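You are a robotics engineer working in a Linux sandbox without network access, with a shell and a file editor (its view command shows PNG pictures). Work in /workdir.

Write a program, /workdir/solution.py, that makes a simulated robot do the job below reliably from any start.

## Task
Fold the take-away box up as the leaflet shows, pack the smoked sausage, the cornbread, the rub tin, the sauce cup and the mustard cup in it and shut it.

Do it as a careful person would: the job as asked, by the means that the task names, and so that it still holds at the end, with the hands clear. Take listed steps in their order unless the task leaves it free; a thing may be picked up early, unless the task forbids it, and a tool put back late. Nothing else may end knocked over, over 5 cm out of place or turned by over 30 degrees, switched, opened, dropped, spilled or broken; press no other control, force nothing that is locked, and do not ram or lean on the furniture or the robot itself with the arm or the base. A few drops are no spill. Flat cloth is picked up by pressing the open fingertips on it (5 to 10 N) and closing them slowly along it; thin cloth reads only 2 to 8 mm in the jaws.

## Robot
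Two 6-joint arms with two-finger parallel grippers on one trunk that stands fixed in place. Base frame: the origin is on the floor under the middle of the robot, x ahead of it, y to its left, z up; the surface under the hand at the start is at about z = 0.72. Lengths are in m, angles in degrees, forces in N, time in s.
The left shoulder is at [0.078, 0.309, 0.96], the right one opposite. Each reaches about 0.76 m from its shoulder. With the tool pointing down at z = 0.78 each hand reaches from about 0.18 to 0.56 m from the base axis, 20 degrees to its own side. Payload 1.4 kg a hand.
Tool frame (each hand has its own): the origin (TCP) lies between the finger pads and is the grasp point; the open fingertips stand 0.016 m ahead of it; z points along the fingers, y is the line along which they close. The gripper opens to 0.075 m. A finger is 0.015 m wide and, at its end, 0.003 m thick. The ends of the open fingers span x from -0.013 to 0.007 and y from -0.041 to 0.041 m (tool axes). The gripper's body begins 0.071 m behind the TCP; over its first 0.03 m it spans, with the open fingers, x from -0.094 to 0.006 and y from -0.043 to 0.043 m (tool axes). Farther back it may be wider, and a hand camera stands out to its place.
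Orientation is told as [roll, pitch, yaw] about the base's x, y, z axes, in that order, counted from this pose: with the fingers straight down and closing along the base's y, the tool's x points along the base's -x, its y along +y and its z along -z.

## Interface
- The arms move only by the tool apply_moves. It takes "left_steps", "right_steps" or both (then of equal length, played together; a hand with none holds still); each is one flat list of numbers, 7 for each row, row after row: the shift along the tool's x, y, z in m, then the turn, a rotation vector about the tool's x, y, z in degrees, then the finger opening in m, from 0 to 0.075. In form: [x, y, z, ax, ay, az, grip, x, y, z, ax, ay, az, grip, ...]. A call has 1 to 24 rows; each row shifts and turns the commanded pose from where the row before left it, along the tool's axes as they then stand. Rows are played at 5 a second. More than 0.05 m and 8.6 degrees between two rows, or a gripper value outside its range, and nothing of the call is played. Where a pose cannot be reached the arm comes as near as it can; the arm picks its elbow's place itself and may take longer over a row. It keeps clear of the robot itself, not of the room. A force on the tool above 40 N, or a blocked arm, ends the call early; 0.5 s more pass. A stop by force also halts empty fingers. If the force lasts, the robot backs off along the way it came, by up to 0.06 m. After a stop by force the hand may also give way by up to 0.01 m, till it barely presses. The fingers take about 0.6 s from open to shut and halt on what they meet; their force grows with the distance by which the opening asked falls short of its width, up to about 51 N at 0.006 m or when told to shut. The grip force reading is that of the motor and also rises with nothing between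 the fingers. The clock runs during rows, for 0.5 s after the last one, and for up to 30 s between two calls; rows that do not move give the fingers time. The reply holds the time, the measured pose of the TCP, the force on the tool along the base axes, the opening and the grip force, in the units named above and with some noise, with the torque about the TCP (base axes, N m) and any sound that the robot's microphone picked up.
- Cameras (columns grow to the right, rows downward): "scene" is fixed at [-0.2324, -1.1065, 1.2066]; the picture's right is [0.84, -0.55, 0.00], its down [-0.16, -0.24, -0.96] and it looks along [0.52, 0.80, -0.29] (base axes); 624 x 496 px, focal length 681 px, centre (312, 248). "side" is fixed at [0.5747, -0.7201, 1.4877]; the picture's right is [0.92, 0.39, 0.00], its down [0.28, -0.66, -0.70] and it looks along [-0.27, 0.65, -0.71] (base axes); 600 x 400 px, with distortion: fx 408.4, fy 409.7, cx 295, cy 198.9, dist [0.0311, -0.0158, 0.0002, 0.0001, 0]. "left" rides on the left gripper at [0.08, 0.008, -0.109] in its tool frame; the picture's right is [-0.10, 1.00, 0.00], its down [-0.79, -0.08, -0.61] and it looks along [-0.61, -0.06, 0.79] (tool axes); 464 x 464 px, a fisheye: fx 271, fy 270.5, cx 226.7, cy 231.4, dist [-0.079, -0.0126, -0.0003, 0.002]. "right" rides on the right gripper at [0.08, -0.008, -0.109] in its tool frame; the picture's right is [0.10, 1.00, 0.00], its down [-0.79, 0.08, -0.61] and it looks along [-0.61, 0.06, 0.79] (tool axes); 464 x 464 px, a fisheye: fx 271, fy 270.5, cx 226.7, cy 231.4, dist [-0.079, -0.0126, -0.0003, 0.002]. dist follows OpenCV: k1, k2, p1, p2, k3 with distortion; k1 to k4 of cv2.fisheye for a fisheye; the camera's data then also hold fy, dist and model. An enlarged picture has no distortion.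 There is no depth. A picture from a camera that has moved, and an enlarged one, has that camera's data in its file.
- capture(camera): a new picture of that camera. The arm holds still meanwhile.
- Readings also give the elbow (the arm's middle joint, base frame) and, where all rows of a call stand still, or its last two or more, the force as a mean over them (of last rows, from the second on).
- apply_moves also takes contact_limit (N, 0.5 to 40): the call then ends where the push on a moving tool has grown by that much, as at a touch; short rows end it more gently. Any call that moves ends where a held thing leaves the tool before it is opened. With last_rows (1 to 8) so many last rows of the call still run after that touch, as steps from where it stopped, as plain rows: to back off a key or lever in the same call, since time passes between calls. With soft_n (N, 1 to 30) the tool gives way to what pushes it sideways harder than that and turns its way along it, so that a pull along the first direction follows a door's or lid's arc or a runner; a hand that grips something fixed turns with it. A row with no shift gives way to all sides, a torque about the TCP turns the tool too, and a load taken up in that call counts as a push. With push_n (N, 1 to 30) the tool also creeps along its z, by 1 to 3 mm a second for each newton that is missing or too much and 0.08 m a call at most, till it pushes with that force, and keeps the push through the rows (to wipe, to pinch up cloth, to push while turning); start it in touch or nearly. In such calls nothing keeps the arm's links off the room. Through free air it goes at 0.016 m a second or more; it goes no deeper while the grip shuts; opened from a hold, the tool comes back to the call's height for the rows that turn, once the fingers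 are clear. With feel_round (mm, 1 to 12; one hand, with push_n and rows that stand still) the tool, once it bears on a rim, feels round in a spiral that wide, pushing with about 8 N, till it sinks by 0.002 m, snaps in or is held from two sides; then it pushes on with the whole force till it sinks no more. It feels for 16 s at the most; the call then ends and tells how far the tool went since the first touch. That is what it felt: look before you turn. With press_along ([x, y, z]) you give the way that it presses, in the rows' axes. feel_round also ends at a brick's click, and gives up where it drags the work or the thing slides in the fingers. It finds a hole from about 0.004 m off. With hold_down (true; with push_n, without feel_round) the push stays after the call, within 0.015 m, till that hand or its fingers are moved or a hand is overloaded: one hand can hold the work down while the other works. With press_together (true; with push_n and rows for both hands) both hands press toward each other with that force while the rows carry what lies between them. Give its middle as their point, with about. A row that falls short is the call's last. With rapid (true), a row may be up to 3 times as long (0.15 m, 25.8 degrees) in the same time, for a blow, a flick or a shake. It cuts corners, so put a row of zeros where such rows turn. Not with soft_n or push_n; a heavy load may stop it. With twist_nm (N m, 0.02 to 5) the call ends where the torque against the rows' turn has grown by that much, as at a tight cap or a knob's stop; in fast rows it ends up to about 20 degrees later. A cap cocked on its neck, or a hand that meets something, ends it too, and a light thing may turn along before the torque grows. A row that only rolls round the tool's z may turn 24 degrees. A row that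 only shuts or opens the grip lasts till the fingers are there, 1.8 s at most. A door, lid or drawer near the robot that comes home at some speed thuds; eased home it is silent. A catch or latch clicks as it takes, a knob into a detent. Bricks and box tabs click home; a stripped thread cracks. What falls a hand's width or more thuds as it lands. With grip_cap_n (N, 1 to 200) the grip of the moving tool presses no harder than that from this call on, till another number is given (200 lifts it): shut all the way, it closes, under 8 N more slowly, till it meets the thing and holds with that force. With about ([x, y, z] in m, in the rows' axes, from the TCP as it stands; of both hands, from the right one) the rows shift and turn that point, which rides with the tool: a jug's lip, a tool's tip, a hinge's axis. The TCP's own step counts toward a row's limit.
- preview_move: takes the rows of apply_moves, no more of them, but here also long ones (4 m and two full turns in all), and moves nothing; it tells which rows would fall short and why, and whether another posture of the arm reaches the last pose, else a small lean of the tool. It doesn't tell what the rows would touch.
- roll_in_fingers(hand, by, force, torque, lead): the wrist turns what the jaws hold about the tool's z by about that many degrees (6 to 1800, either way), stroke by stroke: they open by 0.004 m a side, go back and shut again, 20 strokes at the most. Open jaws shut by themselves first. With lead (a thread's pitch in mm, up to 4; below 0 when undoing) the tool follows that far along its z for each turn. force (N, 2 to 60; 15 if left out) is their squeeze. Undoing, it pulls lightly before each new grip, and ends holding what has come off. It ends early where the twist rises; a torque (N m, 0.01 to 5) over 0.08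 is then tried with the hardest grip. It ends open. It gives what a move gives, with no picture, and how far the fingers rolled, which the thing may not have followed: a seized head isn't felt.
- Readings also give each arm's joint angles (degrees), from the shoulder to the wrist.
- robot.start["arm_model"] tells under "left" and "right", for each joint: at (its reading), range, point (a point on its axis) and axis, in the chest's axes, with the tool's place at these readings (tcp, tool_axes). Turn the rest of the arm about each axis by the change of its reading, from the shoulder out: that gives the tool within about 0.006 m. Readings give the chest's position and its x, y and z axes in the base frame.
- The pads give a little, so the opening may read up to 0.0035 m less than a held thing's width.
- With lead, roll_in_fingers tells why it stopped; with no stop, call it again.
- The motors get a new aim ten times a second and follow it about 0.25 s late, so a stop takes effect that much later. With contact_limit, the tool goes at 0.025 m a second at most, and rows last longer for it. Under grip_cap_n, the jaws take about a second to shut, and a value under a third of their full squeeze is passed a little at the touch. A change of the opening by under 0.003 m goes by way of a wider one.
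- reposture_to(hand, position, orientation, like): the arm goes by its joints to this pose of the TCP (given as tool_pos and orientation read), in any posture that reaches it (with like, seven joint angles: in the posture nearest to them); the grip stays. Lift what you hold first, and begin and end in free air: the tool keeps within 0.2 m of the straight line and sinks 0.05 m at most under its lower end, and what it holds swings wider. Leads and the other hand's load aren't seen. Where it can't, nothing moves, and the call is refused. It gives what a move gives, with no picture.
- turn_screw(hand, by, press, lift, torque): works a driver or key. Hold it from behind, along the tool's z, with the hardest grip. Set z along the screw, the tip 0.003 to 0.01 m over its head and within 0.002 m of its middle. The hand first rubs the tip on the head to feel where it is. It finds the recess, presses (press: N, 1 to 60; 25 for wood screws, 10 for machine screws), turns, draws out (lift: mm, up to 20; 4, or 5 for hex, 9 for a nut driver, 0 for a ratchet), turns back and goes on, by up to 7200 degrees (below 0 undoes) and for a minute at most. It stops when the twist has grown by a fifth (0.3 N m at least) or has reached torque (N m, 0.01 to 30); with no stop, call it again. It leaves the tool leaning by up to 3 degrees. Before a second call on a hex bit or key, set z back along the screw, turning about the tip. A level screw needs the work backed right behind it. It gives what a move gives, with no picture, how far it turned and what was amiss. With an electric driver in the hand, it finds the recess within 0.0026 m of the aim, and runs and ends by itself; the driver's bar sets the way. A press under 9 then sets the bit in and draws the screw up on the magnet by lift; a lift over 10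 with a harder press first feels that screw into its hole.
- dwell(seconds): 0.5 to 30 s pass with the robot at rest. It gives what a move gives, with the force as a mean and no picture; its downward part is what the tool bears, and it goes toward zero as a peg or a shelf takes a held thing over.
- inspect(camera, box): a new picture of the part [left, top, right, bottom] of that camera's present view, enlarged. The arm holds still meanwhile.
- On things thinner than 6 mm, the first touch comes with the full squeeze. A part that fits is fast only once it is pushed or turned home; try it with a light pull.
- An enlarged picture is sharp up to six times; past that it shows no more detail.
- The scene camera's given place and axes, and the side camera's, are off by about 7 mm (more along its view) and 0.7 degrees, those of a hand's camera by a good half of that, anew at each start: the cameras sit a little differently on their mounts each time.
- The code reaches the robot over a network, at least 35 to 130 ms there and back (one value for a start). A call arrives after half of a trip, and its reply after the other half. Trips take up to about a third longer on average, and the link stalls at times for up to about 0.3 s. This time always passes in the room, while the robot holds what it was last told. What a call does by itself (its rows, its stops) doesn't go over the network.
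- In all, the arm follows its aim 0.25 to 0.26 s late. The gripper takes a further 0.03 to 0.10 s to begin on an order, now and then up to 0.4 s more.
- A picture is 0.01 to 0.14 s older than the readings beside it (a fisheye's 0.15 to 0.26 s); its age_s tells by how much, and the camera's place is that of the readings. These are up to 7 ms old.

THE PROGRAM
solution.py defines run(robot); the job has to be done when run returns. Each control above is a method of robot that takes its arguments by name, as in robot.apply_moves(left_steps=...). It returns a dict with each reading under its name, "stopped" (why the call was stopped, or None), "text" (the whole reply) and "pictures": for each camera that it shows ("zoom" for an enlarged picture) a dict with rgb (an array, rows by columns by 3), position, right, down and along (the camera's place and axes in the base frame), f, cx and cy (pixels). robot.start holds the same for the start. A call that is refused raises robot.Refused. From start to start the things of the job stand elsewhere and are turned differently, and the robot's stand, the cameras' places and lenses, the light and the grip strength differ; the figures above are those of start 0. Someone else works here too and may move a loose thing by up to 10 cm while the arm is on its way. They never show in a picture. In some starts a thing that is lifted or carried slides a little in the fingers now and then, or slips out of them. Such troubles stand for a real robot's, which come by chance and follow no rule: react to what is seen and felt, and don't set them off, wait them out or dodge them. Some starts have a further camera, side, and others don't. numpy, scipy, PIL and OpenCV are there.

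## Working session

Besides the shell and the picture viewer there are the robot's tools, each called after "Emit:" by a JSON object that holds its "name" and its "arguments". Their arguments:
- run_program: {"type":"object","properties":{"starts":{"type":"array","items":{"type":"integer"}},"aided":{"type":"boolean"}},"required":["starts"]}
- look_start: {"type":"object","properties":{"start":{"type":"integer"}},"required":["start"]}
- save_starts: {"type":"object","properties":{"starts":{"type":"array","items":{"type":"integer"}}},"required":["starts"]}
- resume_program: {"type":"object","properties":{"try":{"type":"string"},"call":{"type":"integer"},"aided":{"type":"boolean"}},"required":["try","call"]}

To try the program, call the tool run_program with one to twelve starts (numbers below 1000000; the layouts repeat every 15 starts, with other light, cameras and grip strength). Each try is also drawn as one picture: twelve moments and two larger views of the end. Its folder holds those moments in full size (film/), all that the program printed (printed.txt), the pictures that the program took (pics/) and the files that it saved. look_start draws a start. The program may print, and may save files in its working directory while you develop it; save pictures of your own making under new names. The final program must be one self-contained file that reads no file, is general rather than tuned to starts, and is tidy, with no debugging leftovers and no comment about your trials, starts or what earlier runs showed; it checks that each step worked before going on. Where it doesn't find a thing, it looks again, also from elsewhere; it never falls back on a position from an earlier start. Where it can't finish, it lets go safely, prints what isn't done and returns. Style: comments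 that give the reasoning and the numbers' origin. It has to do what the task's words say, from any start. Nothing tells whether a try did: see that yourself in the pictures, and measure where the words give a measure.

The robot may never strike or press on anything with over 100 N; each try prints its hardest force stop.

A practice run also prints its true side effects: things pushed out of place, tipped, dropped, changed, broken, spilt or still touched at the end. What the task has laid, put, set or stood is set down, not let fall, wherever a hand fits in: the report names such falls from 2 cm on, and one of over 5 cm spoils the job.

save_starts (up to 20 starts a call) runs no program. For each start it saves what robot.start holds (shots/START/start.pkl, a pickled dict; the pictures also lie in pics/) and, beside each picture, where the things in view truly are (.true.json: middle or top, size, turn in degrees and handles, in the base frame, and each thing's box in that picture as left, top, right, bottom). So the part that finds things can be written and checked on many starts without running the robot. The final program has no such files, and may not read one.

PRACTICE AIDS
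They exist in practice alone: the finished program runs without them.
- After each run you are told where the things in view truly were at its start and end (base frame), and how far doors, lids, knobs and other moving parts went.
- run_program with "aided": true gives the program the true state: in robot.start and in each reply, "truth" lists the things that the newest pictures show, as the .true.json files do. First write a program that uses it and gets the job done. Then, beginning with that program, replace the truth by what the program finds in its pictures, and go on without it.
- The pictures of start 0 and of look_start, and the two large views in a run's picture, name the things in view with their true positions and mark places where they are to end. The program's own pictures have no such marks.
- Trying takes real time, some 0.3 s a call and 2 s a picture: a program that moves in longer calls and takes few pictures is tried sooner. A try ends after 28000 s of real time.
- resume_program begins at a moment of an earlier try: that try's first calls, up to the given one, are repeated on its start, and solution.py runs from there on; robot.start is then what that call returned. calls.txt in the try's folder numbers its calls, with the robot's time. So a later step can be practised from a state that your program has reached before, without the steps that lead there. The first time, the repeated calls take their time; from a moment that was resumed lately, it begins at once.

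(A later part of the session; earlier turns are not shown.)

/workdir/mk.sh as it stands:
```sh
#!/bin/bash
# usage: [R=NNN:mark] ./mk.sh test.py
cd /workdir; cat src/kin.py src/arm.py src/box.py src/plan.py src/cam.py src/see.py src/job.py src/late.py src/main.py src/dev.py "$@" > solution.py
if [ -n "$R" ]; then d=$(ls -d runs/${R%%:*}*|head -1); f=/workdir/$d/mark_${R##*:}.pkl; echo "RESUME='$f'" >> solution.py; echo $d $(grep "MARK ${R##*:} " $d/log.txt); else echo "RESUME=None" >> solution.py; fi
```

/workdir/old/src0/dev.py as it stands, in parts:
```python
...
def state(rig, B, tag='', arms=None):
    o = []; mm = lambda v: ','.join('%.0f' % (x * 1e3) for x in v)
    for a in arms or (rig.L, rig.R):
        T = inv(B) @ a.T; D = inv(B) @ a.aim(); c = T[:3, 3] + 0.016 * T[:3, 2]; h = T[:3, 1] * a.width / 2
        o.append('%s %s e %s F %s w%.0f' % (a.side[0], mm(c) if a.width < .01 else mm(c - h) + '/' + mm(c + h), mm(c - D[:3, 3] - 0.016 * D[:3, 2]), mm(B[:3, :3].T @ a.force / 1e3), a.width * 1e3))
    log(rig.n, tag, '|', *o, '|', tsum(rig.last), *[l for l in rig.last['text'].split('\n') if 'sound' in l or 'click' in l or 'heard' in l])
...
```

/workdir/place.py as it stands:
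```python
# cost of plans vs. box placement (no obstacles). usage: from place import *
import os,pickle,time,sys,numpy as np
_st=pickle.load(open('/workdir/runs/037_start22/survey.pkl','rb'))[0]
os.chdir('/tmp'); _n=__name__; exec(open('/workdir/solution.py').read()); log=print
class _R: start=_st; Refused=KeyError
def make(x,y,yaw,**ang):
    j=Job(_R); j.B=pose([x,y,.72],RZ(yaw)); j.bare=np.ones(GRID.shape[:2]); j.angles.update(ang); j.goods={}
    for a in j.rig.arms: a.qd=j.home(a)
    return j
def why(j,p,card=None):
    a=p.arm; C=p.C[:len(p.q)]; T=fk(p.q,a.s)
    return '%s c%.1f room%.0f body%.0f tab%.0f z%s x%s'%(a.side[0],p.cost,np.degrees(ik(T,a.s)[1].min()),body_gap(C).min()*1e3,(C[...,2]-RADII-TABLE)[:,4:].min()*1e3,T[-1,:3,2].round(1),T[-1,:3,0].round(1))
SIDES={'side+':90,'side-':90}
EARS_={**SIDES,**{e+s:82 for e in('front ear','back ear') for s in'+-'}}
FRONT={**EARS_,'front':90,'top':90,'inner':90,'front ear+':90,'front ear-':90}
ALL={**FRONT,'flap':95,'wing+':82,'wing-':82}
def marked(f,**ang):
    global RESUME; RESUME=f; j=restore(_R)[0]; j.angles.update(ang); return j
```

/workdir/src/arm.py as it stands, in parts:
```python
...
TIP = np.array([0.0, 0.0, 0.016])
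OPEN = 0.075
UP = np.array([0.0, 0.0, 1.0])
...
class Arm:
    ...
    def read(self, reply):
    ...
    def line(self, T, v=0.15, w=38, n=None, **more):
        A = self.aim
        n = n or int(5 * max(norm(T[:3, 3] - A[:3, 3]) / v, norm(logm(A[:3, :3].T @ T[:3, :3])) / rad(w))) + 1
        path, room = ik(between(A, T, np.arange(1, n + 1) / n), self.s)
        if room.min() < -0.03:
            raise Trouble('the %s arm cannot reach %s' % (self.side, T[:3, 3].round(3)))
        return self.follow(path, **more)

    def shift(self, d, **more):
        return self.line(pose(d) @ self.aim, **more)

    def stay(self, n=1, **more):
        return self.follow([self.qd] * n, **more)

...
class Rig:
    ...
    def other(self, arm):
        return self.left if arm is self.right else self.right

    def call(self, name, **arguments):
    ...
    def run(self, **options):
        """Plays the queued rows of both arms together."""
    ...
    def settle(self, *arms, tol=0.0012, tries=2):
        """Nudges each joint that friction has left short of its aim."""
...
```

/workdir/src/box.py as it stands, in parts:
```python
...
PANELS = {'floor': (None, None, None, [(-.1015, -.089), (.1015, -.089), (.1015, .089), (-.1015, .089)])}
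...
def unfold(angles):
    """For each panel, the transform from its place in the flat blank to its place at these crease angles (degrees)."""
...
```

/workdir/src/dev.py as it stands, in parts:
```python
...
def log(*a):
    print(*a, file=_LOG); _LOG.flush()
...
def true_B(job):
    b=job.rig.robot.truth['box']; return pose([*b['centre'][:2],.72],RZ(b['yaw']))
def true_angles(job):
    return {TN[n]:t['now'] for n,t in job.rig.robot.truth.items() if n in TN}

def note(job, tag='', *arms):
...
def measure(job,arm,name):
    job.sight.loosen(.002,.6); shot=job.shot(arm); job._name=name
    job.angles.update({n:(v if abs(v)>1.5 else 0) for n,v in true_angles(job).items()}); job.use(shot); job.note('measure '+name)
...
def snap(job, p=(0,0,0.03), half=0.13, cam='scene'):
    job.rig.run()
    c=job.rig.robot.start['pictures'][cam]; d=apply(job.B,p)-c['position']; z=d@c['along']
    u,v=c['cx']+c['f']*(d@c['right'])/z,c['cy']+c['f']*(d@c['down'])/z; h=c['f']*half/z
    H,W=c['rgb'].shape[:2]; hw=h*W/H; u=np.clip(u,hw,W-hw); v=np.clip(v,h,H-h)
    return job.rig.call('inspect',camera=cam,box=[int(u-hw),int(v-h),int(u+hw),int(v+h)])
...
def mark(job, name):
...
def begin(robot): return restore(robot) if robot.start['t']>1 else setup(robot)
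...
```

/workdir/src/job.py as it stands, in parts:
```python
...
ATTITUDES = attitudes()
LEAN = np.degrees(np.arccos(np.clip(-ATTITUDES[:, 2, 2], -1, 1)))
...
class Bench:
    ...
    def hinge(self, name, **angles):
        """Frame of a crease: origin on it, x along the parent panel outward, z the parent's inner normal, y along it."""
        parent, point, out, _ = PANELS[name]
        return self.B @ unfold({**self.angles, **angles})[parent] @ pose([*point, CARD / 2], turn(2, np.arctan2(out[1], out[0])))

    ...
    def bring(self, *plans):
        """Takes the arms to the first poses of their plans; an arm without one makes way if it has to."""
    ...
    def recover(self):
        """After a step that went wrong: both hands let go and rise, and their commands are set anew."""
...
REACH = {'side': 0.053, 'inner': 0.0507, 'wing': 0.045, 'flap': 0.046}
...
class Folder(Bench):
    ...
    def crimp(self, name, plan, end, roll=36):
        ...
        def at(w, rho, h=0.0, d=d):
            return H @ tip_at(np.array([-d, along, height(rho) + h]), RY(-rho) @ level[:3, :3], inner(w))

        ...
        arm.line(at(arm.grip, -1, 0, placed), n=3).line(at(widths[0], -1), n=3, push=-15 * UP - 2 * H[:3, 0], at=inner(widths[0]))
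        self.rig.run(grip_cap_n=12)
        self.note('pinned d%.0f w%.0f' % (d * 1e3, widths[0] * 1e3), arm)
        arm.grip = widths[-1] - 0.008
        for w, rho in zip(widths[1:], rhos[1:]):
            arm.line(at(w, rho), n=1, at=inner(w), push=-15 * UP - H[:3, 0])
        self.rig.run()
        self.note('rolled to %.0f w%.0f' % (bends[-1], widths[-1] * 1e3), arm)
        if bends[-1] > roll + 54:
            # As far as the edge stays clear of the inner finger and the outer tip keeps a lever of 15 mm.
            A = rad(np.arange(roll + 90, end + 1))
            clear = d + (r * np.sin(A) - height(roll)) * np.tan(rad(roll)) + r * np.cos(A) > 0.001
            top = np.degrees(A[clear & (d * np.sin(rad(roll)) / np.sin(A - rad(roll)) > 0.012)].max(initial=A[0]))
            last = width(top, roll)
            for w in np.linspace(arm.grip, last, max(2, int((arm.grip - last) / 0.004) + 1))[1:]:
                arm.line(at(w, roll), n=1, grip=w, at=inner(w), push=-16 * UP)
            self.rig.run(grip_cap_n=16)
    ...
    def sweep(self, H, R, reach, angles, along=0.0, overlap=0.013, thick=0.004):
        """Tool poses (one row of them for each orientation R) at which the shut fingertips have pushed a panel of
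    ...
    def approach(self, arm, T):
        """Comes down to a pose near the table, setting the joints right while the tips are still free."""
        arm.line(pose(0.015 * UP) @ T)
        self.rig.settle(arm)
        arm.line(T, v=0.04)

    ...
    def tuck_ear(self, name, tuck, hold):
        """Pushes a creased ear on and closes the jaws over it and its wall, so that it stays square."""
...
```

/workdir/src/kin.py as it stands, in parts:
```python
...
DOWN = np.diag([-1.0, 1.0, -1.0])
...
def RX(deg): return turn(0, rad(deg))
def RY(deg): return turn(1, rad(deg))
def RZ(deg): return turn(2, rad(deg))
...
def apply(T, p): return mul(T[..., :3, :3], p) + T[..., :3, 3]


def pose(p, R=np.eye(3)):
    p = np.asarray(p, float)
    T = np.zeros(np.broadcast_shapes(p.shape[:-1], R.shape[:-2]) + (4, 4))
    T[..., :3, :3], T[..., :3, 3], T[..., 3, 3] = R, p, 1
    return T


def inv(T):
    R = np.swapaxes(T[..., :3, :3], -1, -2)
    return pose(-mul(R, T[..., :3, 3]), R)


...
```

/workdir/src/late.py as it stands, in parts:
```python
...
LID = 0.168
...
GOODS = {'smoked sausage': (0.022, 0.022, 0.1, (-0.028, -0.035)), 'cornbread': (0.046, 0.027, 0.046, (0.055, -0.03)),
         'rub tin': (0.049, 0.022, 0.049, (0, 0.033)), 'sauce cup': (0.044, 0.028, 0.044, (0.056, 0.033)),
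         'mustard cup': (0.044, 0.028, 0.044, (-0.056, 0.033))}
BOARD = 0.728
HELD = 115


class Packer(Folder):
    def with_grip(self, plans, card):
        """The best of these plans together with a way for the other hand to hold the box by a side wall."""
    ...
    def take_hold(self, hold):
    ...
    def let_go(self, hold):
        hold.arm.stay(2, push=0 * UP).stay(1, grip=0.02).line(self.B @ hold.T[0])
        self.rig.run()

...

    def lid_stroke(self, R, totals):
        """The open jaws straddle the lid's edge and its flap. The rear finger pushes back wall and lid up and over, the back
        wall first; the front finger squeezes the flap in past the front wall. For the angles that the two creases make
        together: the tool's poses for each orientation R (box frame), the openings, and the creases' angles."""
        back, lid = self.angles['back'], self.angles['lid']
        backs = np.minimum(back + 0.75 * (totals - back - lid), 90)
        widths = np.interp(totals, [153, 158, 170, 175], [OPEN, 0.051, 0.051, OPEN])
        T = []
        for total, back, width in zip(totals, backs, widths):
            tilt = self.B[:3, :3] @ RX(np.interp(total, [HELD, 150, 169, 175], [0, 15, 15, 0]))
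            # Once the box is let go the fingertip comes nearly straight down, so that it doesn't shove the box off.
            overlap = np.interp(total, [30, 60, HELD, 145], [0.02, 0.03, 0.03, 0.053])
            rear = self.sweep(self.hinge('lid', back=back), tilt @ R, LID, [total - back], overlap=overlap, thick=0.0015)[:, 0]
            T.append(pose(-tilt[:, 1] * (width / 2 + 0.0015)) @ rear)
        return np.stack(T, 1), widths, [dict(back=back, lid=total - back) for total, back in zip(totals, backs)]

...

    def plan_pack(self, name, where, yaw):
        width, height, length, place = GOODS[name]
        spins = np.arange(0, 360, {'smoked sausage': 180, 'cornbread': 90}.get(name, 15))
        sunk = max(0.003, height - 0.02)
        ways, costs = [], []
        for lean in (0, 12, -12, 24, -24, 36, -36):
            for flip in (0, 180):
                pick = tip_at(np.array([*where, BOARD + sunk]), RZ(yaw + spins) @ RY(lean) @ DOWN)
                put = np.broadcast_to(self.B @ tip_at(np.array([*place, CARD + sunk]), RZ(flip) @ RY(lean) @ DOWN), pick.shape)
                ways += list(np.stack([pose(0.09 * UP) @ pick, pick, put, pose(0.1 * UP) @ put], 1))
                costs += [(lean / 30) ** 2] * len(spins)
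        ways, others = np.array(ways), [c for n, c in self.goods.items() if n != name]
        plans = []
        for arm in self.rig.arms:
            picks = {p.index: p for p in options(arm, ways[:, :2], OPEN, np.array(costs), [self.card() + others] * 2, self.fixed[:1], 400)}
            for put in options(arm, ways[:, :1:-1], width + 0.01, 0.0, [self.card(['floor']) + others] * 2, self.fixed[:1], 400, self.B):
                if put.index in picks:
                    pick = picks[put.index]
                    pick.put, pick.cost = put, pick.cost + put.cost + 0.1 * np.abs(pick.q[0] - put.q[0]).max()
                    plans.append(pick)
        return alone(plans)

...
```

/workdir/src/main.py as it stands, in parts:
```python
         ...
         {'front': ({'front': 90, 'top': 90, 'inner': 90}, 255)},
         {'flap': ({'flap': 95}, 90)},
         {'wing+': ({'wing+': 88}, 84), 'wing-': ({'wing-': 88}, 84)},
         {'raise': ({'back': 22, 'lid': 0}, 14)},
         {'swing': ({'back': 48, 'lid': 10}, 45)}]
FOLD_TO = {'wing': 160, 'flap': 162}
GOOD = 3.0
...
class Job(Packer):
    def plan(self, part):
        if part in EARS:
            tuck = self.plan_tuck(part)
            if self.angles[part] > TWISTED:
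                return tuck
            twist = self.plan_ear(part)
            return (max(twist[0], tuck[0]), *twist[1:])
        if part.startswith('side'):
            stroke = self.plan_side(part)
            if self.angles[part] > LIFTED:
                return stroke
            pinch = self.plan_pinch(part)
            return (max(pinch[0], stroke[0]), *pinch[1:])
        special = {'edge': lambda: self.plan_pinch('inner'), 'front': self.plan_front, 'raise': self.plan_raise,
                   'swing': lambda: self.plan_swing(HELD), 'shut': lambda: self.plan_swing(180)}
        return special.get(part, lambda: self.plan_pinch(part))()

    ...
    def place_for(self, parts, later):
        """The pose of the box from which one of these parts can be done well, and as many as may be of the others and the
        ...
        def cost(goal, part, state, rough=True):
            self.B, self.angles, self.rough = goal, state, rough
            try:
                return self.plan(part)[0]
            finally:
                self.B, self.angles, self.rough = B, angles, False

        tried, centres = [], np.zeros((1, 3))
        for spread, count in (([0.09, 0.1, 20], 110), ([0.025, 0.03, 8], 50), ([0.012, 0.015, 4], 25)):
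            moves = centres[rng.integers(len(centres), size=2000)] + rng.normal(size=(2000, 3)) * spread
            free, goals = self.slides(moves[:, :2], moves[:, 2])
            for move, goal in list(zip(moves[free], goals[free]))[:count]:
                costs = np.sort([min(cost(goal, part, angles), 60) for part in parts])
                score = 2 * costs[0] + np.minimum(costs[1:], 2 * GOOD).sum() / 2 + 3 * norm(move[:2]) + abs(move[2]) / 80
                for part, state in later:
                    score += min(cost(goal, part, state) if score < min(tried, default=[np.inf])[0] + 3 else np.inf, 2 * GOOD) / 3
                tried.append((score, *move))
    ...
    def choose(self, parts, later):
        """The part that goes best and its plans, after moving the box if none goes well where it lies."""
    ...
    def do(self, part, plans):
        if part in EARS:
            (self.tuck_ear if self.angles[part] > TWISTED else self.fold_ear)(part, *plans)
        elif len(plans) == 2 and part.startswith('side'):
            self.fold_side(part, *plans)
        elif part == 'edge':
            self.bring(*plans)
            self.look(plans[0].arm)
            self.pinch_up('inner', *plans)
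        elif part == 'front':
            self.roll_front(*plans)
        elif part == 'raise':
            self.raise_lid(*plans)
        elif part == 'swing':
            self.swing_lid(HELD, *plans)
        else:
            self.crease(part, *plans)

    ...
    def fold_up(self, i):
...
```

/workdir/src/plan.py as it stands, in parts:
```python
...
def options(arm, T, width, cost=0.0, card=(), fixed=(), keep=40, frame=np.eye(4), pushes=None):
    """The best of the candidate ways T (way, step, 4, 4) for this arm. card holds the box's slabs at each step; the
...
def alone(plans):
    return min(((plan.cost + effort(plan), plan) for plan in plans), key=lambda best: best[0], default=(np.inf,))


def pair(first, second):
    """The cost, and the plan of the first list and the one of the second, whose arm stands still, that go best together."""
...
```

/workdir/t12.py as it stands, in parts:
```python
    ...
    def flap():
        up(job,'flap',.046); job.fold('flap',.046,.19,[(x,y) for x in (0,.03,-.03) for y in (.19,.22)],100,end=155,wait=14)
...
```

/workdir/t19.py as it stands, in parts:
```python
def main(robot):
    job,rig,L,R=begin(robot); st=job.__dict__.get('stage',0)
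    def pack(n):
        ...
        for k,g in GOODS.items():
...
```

View /workdir/tmp/a.png

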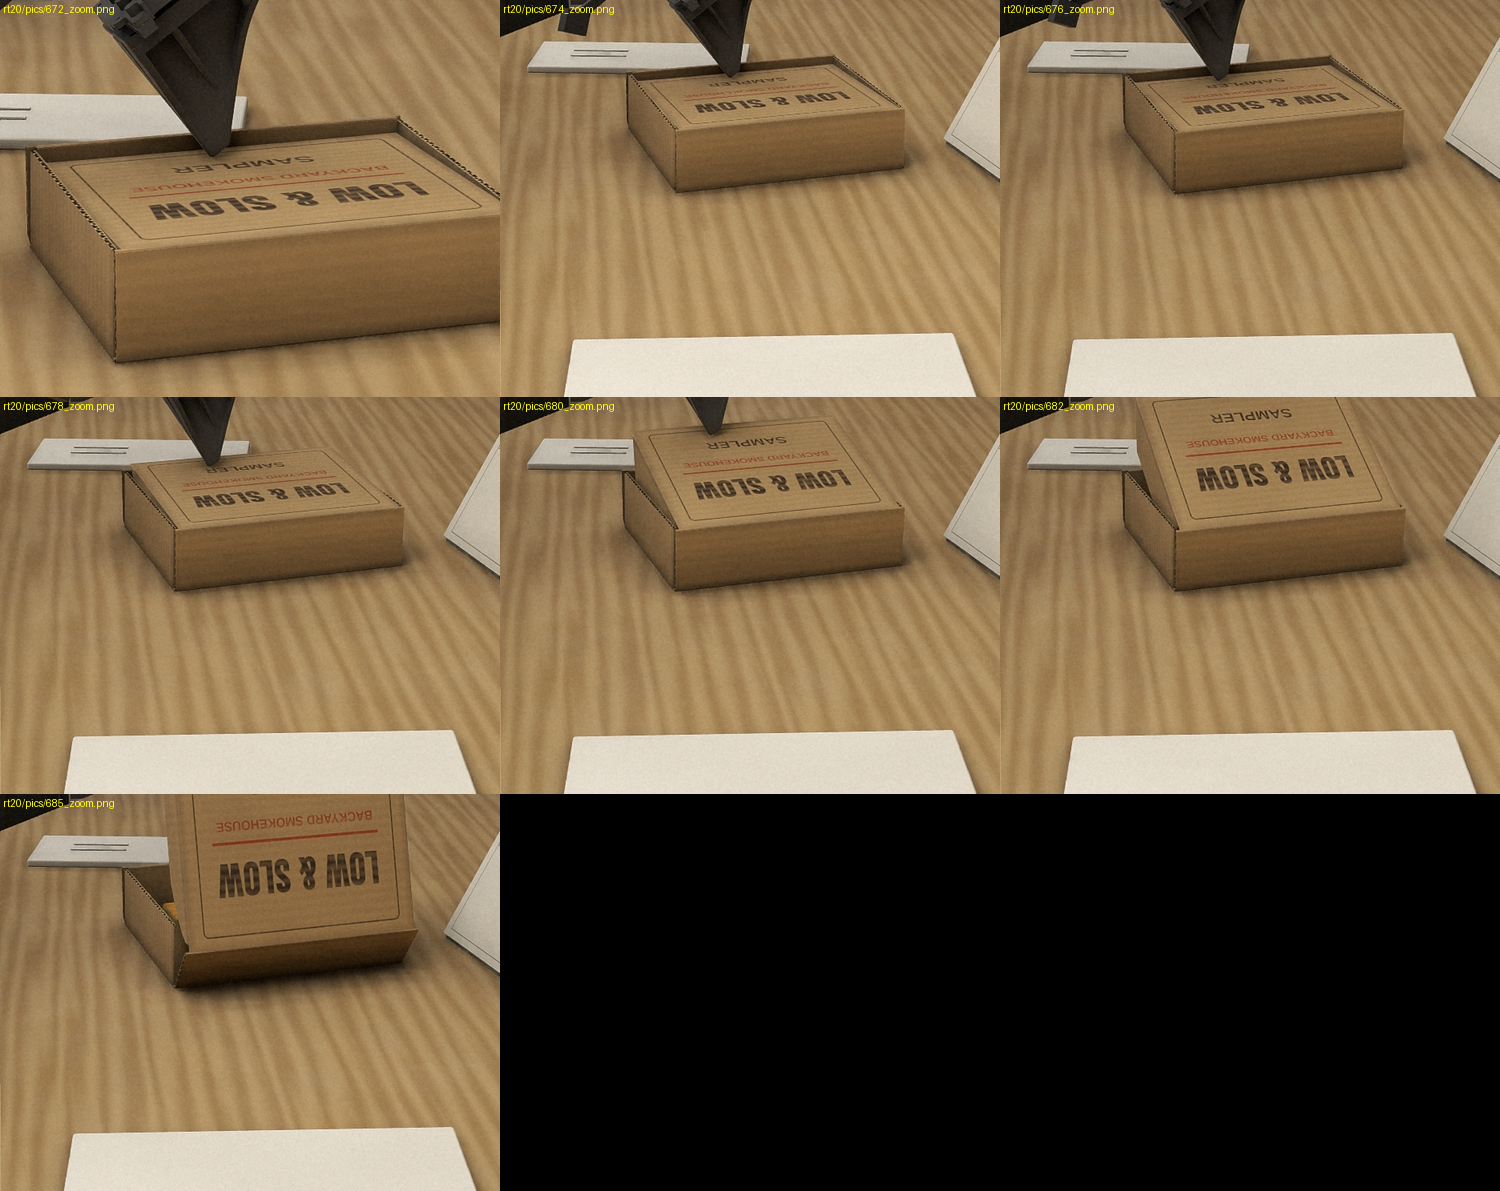

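```bash
cd /workdir
python3 - <<'E'
s=open('src/late.py').read()
a=s.index("    def plan_pack(self")
s=s[:a]+'''    def wing_stroke(self, name, R, n):
        """Tool poses for each orientation R at which a fingertip squeezes a wing in, in n steps, and takes the lid over by it,
        in twice as many; and the creases' angles at each."""
        back, lid, wing = (self.angles[crease] for crease in ('back', 'lid', name))
        states = [{'back': back, 'lid': lid, name: a} for a in np.linspace(wing - 20, SQUEEZED, n)]
        for total in np.linspace(back + lid, 90 + ENTERED, 2 * n + 1)[1:]:
            bend = min(back + 0.6 * (total - back - lid), 90)
            states.append({'back': bend, 'lid': total - bend, name: SQUEEZED})
        along = 0.02 * np.sign(PANELS[name][2][0])
        return np.concatenate([self.sweep(self.hinge(name, **state), R, REACH['wing'], [state[name]], along, 0.015) for state in states], 1), states

    def plan_wings(self):
        strokes, local = {}, self.B[:3, :3].T @ ATTITUDES
        for name in ('wing+', 'wing-'):
            out = PANELS[name][2][0]
            # The hand has to lean out farther than the wing leans in, by the slope of the flank that is turned to it.
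            spare = np.degrees(np.arcsin(-out * local[:, 0, 2])) - 14 * np.abs(local[:, 0, 1]) - 45 * np.maximum(out * local[:, 0, 0], 0)
            use = (spare > 14) & (np.arange(len(spare)) % (1 + self.rough) == 0)
            T, states = self.wing_stroke(name, ATTITUDES[use], 2)
            T = np.concatenate([pose(0.04 * UP + 0.02 * out * self.B[:3, 0]) @ T[:, :1], T], 1)
            card = [self.card(['wing+', 'wing-'], **state) for state in states[:1] + states]
            for arm in self.rig.arms:
                strokes[name, arm] = options(arm, T, 0.0, (LEAN[use] / 60) ** 2 + np.maximum(24 - spare[use], 0) / 10, card, self.fixed, 20, self.B)
        return min((pair(strokes['wing+', arm], strokes['wing-', self.rig.other(arm)]) for arm in self.rig.arms), key=lambda b: b[0])

    def squeeze_wings(self, *strokes):
        """Both hands squeeze the wings in and take the lid over by them, till the wings are between the side walls."""
        self.bring(*strokes)
        self.measure(strokes[0].arm, 'lid')
        arms, ways = [stroke.arm for stroke in strokes], []
        for name, stroke in zip(('wing+', 'wing-'), strokes):
            (T,), states = self.wing_stroke(name, (self.B @ stroke.T[1])[None, :3, :3], 9)
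            ways.append((stroke.arm, T, PANELS[name][2][0] * self.B[:3, 0]))
            stroke.arm.line(T[0], v=0.1)
        self.rig.settle(*arms)
        snap(self, (0, .04, .08), .18); self.note('ready', *arms)
        for i in range(1, len(states)):
            for arm, T, out in ways:
                arm.line(T[i], n=1, push=-4.5 * min(i / 8, 1) * out, at=TIP)
            if i in (8, 14, 20, 23, 26):
                snap(self, (0, .04, .08), .18); self.note('%.0f %.0f' % (states[i]['back'], states[i]['lid']), *arms)
        for arm, T, out in ways:
            arm.stay(2, push=0 * UP).shift(0.02 * out, n=3).shift(0.06 * UP, n=3)
        self.rig.run()
        self.rig.call('dwell', seconds=3)
        snap(self, (0, .04, .08), .18)
        self.measure(arms[0], 'lid')

'''+s[a:]
s=s.replace("HELD = 115\n","HELD = 115\nSQUEEZED = 100\nENTERED = 64\n")
open('src/late.py','w').write(s)
E
./mk.sh t19.py; cat > tmp/p15.py <<'E'
import sys; sys.path.insert(0,'/workdir')
from place import *
j=make(.45,0,180,**{**ALL,'wing+':50,'wing-':50,'back':45,'lid':8,'flap':80})
H=j.hinge('wing+'); print(apply(inv(j.B@unfold(j.angles)['lid'])@H,[0,.02,0]))
for x in (.33,.40,.47,.54):
  for y in (0,.12,.3):
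    o=[]
    for yaw in (180,210,240,270,300,150,120,90,60):
        j.B=pose([x,y,.72],RZ(yaw)); o.append('%4.1f'%min(j.plan_wings()[0],99))
    print(x,y,*o)
E
time python3 tmp/p15.py
```

```text
[0.097  0.262  0.0015]
0.33 0 99.0 99.0  1.6  1.0  1.6 35.9 34.8 67.2 34.8
0.33 0.12 99.0 99.0  1.6  1.0  1.6 37.9 51.6 68.7 34.7
0.33 0.3 99.0 99.0  2.4  1.5 99.0 99.0 59.4 66.6 61.5
0.4 0 99.0 99.0 99.0  1.0 99.0 13.3 24.1  1.0 24.2
0.4 0.12 99.0 99.0  2.1  1.2 99.0 13.3 24.2  1.0 24.6
0.4 0.3 99.0 99.0 99.0  2.4 99.0 99.0 26.0  1.3 26.8
0.47 0 99.0 99.0 99.0  1.6 99.0 99.0  1.1  0.9  1.1
0.47 0.12 99.0 99.0 99.0  1.6 99.0 99.0  1.2  1.0  1.2
0.47 0.3 99.0 99.0 99.0 99.0 99.0 99.0 99.0  1.2 99.0
0.54 0 99.0 99.0 99.0  4.1 99.0 99.0  1.3  1.0  1.3
0.54 0.12 99.0 99.0 99.0 99.0 99.0 99.0  1.4  1.0  1.4
0.54 0.3 99.0 99.0 99.0 99.0 99.0 99.0 99.0  1.9 99.0
real	0m6.228s
user	0m6.020s
sys	0m0.127s
```

```bash
cd /workdir && grep -E "MARK|measure (flap|wing)|rolled to|closed to|PLA" runs/055_start20/log.txt | cut -c1-150 | sed -E 's/ [lr] -?[0-9].* \|/ |/' | head -60
```

```text
PLAN front 1.9 ['l', 'r']
MARK s4 290
PLAN flap 0.9 ['r']
304 t651 measure flap | flap=18 | dB 0,-2 0
309 t659 rolled to 67 w54 | dB 0,-2 0
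312 t663 measure flap | flap=33 | dB 1,-4 0
314 t668 rolled to 90 w46 | flap=102 
315 t670 closed to 147 w13 | flap=139 
318 t674 measure flap | flap=69 
320 t680 rolled to 105 w53 | flap=120 
321 t682 closed to 162 w15 | flap=162 
325 t691 measure flap | flap=94 | dB -0,2 1
MARK s5 325
PLAN wing- 1.8 ['r']
338 t715 measure wing- | wing-=17 
343 t724 rolled to 67 w54 | wing-=26 
346 t728 measure wing- |  | dB 2,-1 -1
350 t736 rolled to 79 w50 | dB 4,-0 -2
353 t739 measure wing- | wing-=30 
358 t748 rolled to 86 w48 | wing-=86 
361 t751 measure wing- | wing-=40 
363 t757 rolled to 101 w42 | wing-=107 
364 t759 closed to 153 w13 | wing-=138 
368 t769 measure wing- | wing-=75 | dB 2,-2 -1
370 t774 rolled to 111 w47 | wing-=129 
371 t776 closed to 160 w16 | wing-=160 
375 t785 measure wing- | wing-=94 
PLAN wing+ 255.5 ['r']
PLACE 0.5 [0.489 0.092] 152.0
PLAN wing+ 0.5 ['r']
401 t841 measure wing+ |  
411 t862 measure wing+ | wing+=21 
416 t870 rolled to 72 w52 | wing+=73 
419 t874 measure wing+ | wing+=34 
421 t880 rolled to 95 w43 | wing+=106 
422 t881 closed to 149 w13 | wing+=134 
426 t891 measure wing+ | wing+=75 
428 t896 rolled to 111 w46 | dB 1,-2 0
429 t898 closed to 160 w16 | wing+=156 
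433 t907 measure wing+ | wing+=92 
MARK s6 434
PLAN raise 57.9 ['l', 'r']
PLACE 0.6 [0.437 0.065] -162.0
PLAN raise 0.6 ['r', 'l']
PLAN raise 0.4 ['r', 'l']
MARK s7 478
PLAN swing 3.0 ['r', 'l']
PLAN swing 2.7 ['r', 'l']
```

```bash
cd /workdir && python3 - <<'E'
s=open('src/late.py').read()
a=s.index("    def lid_stroke(self"); b=s.index("    def plan_pack(self")
s=s[:a]+'''    def lid_states(self, totals):
        """The two creases on their way to making these angles together: the back wall goes first, till it meets the sides."""
        back, lid = self.angles['back'], self.angles['lid']
        backs = np.minimum(back + 0.7 * (totals - back - lid), 90)
        return [dict(back=back, lid=total - back) for total, back in zip(totals, backs)]

    def lid_stroke(self, R, totals):
        """The open jaws straddle the lid's edge and its flap. The rear finger pushes back wall and lid up and over; the front
        finger squeezes the flap in past the front wall. For the angles that the two creases make together: the tool's
        poses for each orientation R (box frame), and the openings."""
        T, widths = [], np.interp(totals, [155, 159, 170, 175], [OPEN, 0.053, 0.053, OPEN])
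        for total, state, width in zip(totals, self.lid_states(totals), widths):
            tilt = self.B[:3, :3] @ RX(np.interp(total, [HELD, 150, 168, 176], [0, 15, 15, -4]))
            overlap = np.interp(total, [30, 60, HELD, 150], [0.02, 0.03, 0.03, 0.048])
            rear = self.sweep(self.hinge('lid', **state), tilt @ R, LID, [state['lid']], overlap=overlap, thick=0.0015)[:, 0]
            T.append(pose(-tilt[:, 1] * (width / 2 + 0.0015)) @ rear)
        return np.stack(T, 1), widths

    def lid_options(self, arm, end):
        leans, spins = np.array([(lean, spin) for lean in (0, 12, -12, 24, -24, 36, -36) for spin in (0, 180, 12, 192, -12, 168)]).T
        R, first = RY(leans) @ RZ(spins) @ DOWN, self.angles['back'] + self.angles['lid']
        totals = np.linspace(first, end, 4)
        T, widths = self.lid_stroke(R, totals)
        ready = pose(0.014 * self.B[:3, 1] * (first < HELD)) @ T[:, :1]
        T = np.concatenate([pose(0.07 * UP) @ ready, ready, T], 1)
        card = [self.card(['lid', 'flap', 'top', 'front', 'inner'], **state) for state in self.lid_states(totals[[0, 0, 0, 1, 2, 3]])]
        strokes = options(arm, T, np.r_[OPEN, OPEN, widths], (leans / 40) ** 2 + 0.7 * (spins % 180 > 0), card, self.fixed, frame=self.B)
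        for stroke in strokes:
            stroke.choice = R[stroke.index]
        return strokes

    def plan_swing(self):
        state = self.lid_states(np.array([HELD]))[0]
        return min((self.with_grip(self.lid_options(arm, HELD), lambda name: self.card([name], **state)) for arm in self.rig.arms), key=lambda b: b[0])

    def swing_lid(self, stroke, hold):
        """Pushes the back wall up against the sides, and holds it there while its crease sets."""
        arm, behind = stroke.arm, pose(0.014 * self.B[:3, 1])
        self.bring(hold, stroke)
        self.take_hold(hold)
        self.measure(arm, 'lid')
        totals = np.arange(HELD, self.angles['back'] + self.angles['lid'] - 2, -5.0)[::-1]
        (T,), _ = self.lid_stroke(stroke.choice[None], totals)
        arm.line(pose(0.06 * UP) @ behind @ T[0]).line(behind @ T[0], v=0.1).line(T[0], v=0.05)
        for U in T[1:]:
            arm.line(U, n=1)
        self.rig.run()
        self.note('swung', arm)
        self.rig.call('dwell', seconds=6)
        for U in T[totals > 58][-2::-2]:
            arm.line(U, n=1)
        arm.line(behind @ arm.aim).shift(0.07 * UP)
        self.rig.run()
        self.let_go(hold)
        self.angles.update(back=48, lid=9)
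        self.measure(arm, 'lid')

    def wing_stroke(self, name, R, n):
        """n tool poses for each orientation R, at which a fingertip takes the lid over by a wing, and the creases' angles at
        each. The wing is squeezed in only as the lid begins to resist, which else would run away from the finger."""
        first, wing = self.angles['back'] + self.angles['lid'], self.angles[name]
        totals = np.linspace(first, 90 + ENTERED, n)
        wings = np.interp(totals, [first, first + 12, max(120, first + 24)], [wing - 10, wing + 5, SQUEEZED])
        states = [{**state, name: wing} for state, wing in zip(self.lid_states(totals), wings)]
        along = 0.02 * np.sign(PANELS[name][2][0])
        return np.concatenate([self.sweep(self.hinge(name, **state), R, REACH['wing'], [state[name]], along) for state in states], 1), states

    def plan_wings(self):
        strokes, local = {}, self.B[:3, :3].T @ ATTITUDES
        for name in ('wing+', 'wing-'):
            out = PANELS[name][2][0]
            # The hand has to lean out farther than the wing leans in, by the slope of the flank that is turned to it.
            spare = np.degrees(np.arcsin(-out * local[:, 0, 2])) - 14 * np.abs(local[:, 0, 1]) - 45 * np.maximum(out * local[:, 0, 0], 0)
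            use = (spare > 14) & (np.arange(len(spare)) % (1 + self.rough) == 0)
            T, states = self.wing_stroke(name, ATTITUDES[use], 5)
            T = np.concatenate([pose(0.04 * UP + 0.03 * out * self.B[:3, 0]) @ T[:, :1], T], 1)
            card = [self.card(['wing+', 'wing-'], **state) for state in states[:1] + states]
            for arm in self.rig.arms:
                strokes[name, arm] = options(arm, T, 0.0, (LEAN[use] / 60) ** 2 + np.maximum(24 - spare[use], 0) / 10, card, self.fixed, 20, self.B)
        return min((pair(strokes['wing+', arm], strokes['wing-', self.rig.other(arm)]) for arm in self.rig.arms), key=lambda b: b[0])

    def squeeze_wings(self, *strokes):
        """Both hands squeeze the wings in and take the lid over by them, till the wings are between the side walls."""
        self.bring(*strokes)
        self.measure(strokes[0].arm, 'lid')
        arms, ways = [stroke.arm for stroke in strokes], []
        for name, stroke in zip(('wing+', 'wing-'), strokes):
            (T,), states = self.wing_stroke(name, (self.B @ stroke.T[1])[None, :3, :3], 25)
            ways.append((stroke.arm, T, PANELS[name][2][0] * self.B[:3, 0], [0.1 * max(state[name] - self.angles[name], 0) for state in states]))
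            stroke.arm.line(T[0], v=0.1)
        self.rig.settle(*arms)
        snap(self, (0, .04, .08), .18); self.note('ready', *arms)
        for i in range(1, len(states)):
            for arm, T, out, forces in ways:
                arm.line(T[i], n=1, push=-min(forces[i], 4.5) * out, at=TIP)
            if i in (6, 12, 17, 20, 24):
                snap(self, (0, .04, .08), .18); self.note('%.0f %.0f' % (states[i]['back'], states[i]['lid']), *arms)
        for arm, T, out, _ in ways:
            arm.stay(2, push=0 * UP).shift(0.02 * out, n=3).shift(0.06 * UP, n=3)
        self.rig.run()
        self.rig.call('dwell', seconds=3)
        snap(self, (0, .04, .08), .18)
        self.angles.update(back=88, lid=ENTERED)
        self.measure(arms[0], 'lid')

    def plan_shut(self):
        return alone([stroke for arm in self.rig.arms for stroke in self.lid_options(arm, 180)])

    def shut_lid(self, stroke):
        """Squeezes the flap in behind the front wall and presses the lid home; the wings' friction keeps it there."""
        arm = stroke.arm
        self.bring(stroke)
        self.measure(arm, 'lid')
        totals = np.arange(min(self.angles['back'] + self.angles['lid'], 154) - 3, 182, 1.5)
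        (T,), widths = self.lid_stroke(stroke.choice[None], totals)
        self.approach(arm, T[0])
        for total, U, width in zip(totals, T, widths):
            arm.line(U, n=1, grip=width, push=-np.interp(total, [150, 160, 178], [0, 3, 4]) * UP, at=TIP)
            if any(0 <= total - t < 1.5 for t in (154, 160, 165, 170, 176)):
                snap(self, (0, 0, .07), .13); self.note('%s' % total.round(), arm)
        arm.stay(3, push=-8 * UP).stay(3)
        snap(self, (0, 0, .05), .13); self.note('pressed', arm)
        self.rig.call('dwell', seconds=5)
        arm.stay(3, push=0 * UP).shift(0.1 * UP, v=0.05)
        snap(self, (0, 0, .05), .13); self.note('eased', arm)
        self.rig.call('dwell', seconds=25)
        snap(self, (0, 0, .05), .13)
        self.measure(arm, 'lid')

'''+s[b:]
open('src/late.py','w').write(s)
s=open('src/job.py').read()
s=s.replace("if bends[-1] > roll + 54:","if bends[-1] > roll + 54 and end > roll + 90:")
open('src/job.py','w').write(s)
s=open('src/main.py').read()
s=s.replace("{'flap': ({'flap': 95}, 90)}","{'flap': ({'flap': 84}, 78)}").replace("({'wing+': 88}, 84)","({'wing+': 54}, 44)").replace("({'wing-': 88}, 84)","({'wing-': 54}, 44)")
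s=s.replace("FOLD_TO = {'wing': 160, 'flap': 162}","FOLD_TO = {'wing': 110, 'flap': 146}")
s=s.replace("'swing': lambda: self.plan_swing(HELD), 'shut': lambda: self.plan_swing(180)}","'swing': self.plan_swing, 'wings': self.plan_wings, 'shut': self.plan_shut}")
s=s.replace("self.swing_lid(HELD, *plans)","self.swing_lid(*plans)")
s=s.replace("for spread, count in (([0.09, 0.1, 20], 110)","for spread, count in (([0.09, 0.1, 70 if 'wings' in parts else 20], 110)")
open('src/main.py','w').write(s)
E
cat > t20.py <<'E'
def main(robot):
    job,rig,L,R=begin(robot); st=job.__dict__.get('stage',0)
    def pack(n):
        rig.run(); snap(job,(0,0,0),.3); T=rig.robot.truth
        job.__dict__.setdefault('goods',{}); D=job.B@inv(true_B(job)); at=lambda n:apply(D,T[n]['centre'])
        for k,g in GOODS.items():
            if k not in job.goods: job.goods[k]=(pose(at(k),RZ(T[k]['yaw'])),np.array([g[2],g[0],g[1]])/2)
        job.angles.update(true_angles(job))
        best=job.plan_pack(n,at(n)[:2],T[n]['yaw']); log('PLAN',n,best[0])
        try:
            if best[0]<30: job.pack(n,best[1])
        except Trouble as e: log('TROUBLE',e); job.recover()
    def once(part):
        job.do(*job.choose([part],[])); snap(job,half=.2); job.note(part); job.angles.update(true_angles(job))
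    def turn():
        job.choose(['wings'],[('shut',{**job.angles,'back':88,'lid':64,'wing+':90,'wing-':90})])
    steps=[0]*4+[lambda:(job.fold_up(1),job.fold_up(4)),lambda:job.fold_up(5),lambda:once('raise'),lambda:once('swing'),turn]+[lambda n=n:pack(n) for n in GOODS]
    steps+=[lambda:job.squeeze_wings(*job.choose(['wings'],[])[1]),lambda:job.shut_lid(*job.plan('shut')[1:])]
    for i in range(st,len(steps)):
        steps[i]()
        job.stage=i+1; mark(job,'s%d'%(i+1))
E
R=055_start20:s4 ./mk.sh t20.py; cat > tmp/p15.py <<'E'
import sys; sys.path.insert(0,'/workdir')
from place import *
j=marked('/workdir/runs/057_start20/mark_s9.pkl',**{'wing+':50,'wing-':50,'back':45,'lid':8,'flap':80})
t=time.time(); b=j.place_for(['wings'],[('shut',{**j.angles,'back':88,'lid':64,'wing+':90,'wing-':90})]); print(b[0],b[1][:2,3],np.degrees(np.arctan2(b[1][1,0],b[1][0,0])),time.time()-t)
j.B=b[1]; print(j.plan('wings')[0]); j.goods={}
for n,p,y in zip(GOODS,((.36,.32),(.48,.3),(.5,-.447),(.332,-.426),(.416,-.437)),(170,80,0,0,0)): print(n,j.plan_pack(n,np.array(p),y)[0])
j.angles.update({'back':88,'lid':64,'wing+':90,'wing-':90}); print(j.plan('shut')[0])
E
python3 tmp/p15.py
```

```text
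runs/055_start20 MARK s4 290
1.1295292347440524 [0.3648 0.0088] -107.20505100002244 8.296635150909424
1.0959630000038423
smoked sausage 0.7079781273717491
cornbread 1.3153599234186135
rub tin 0.38729549730774593
sauce cup 1.201505073858546
mustard cup 4.3149181541347135
0.10719716949285416
```

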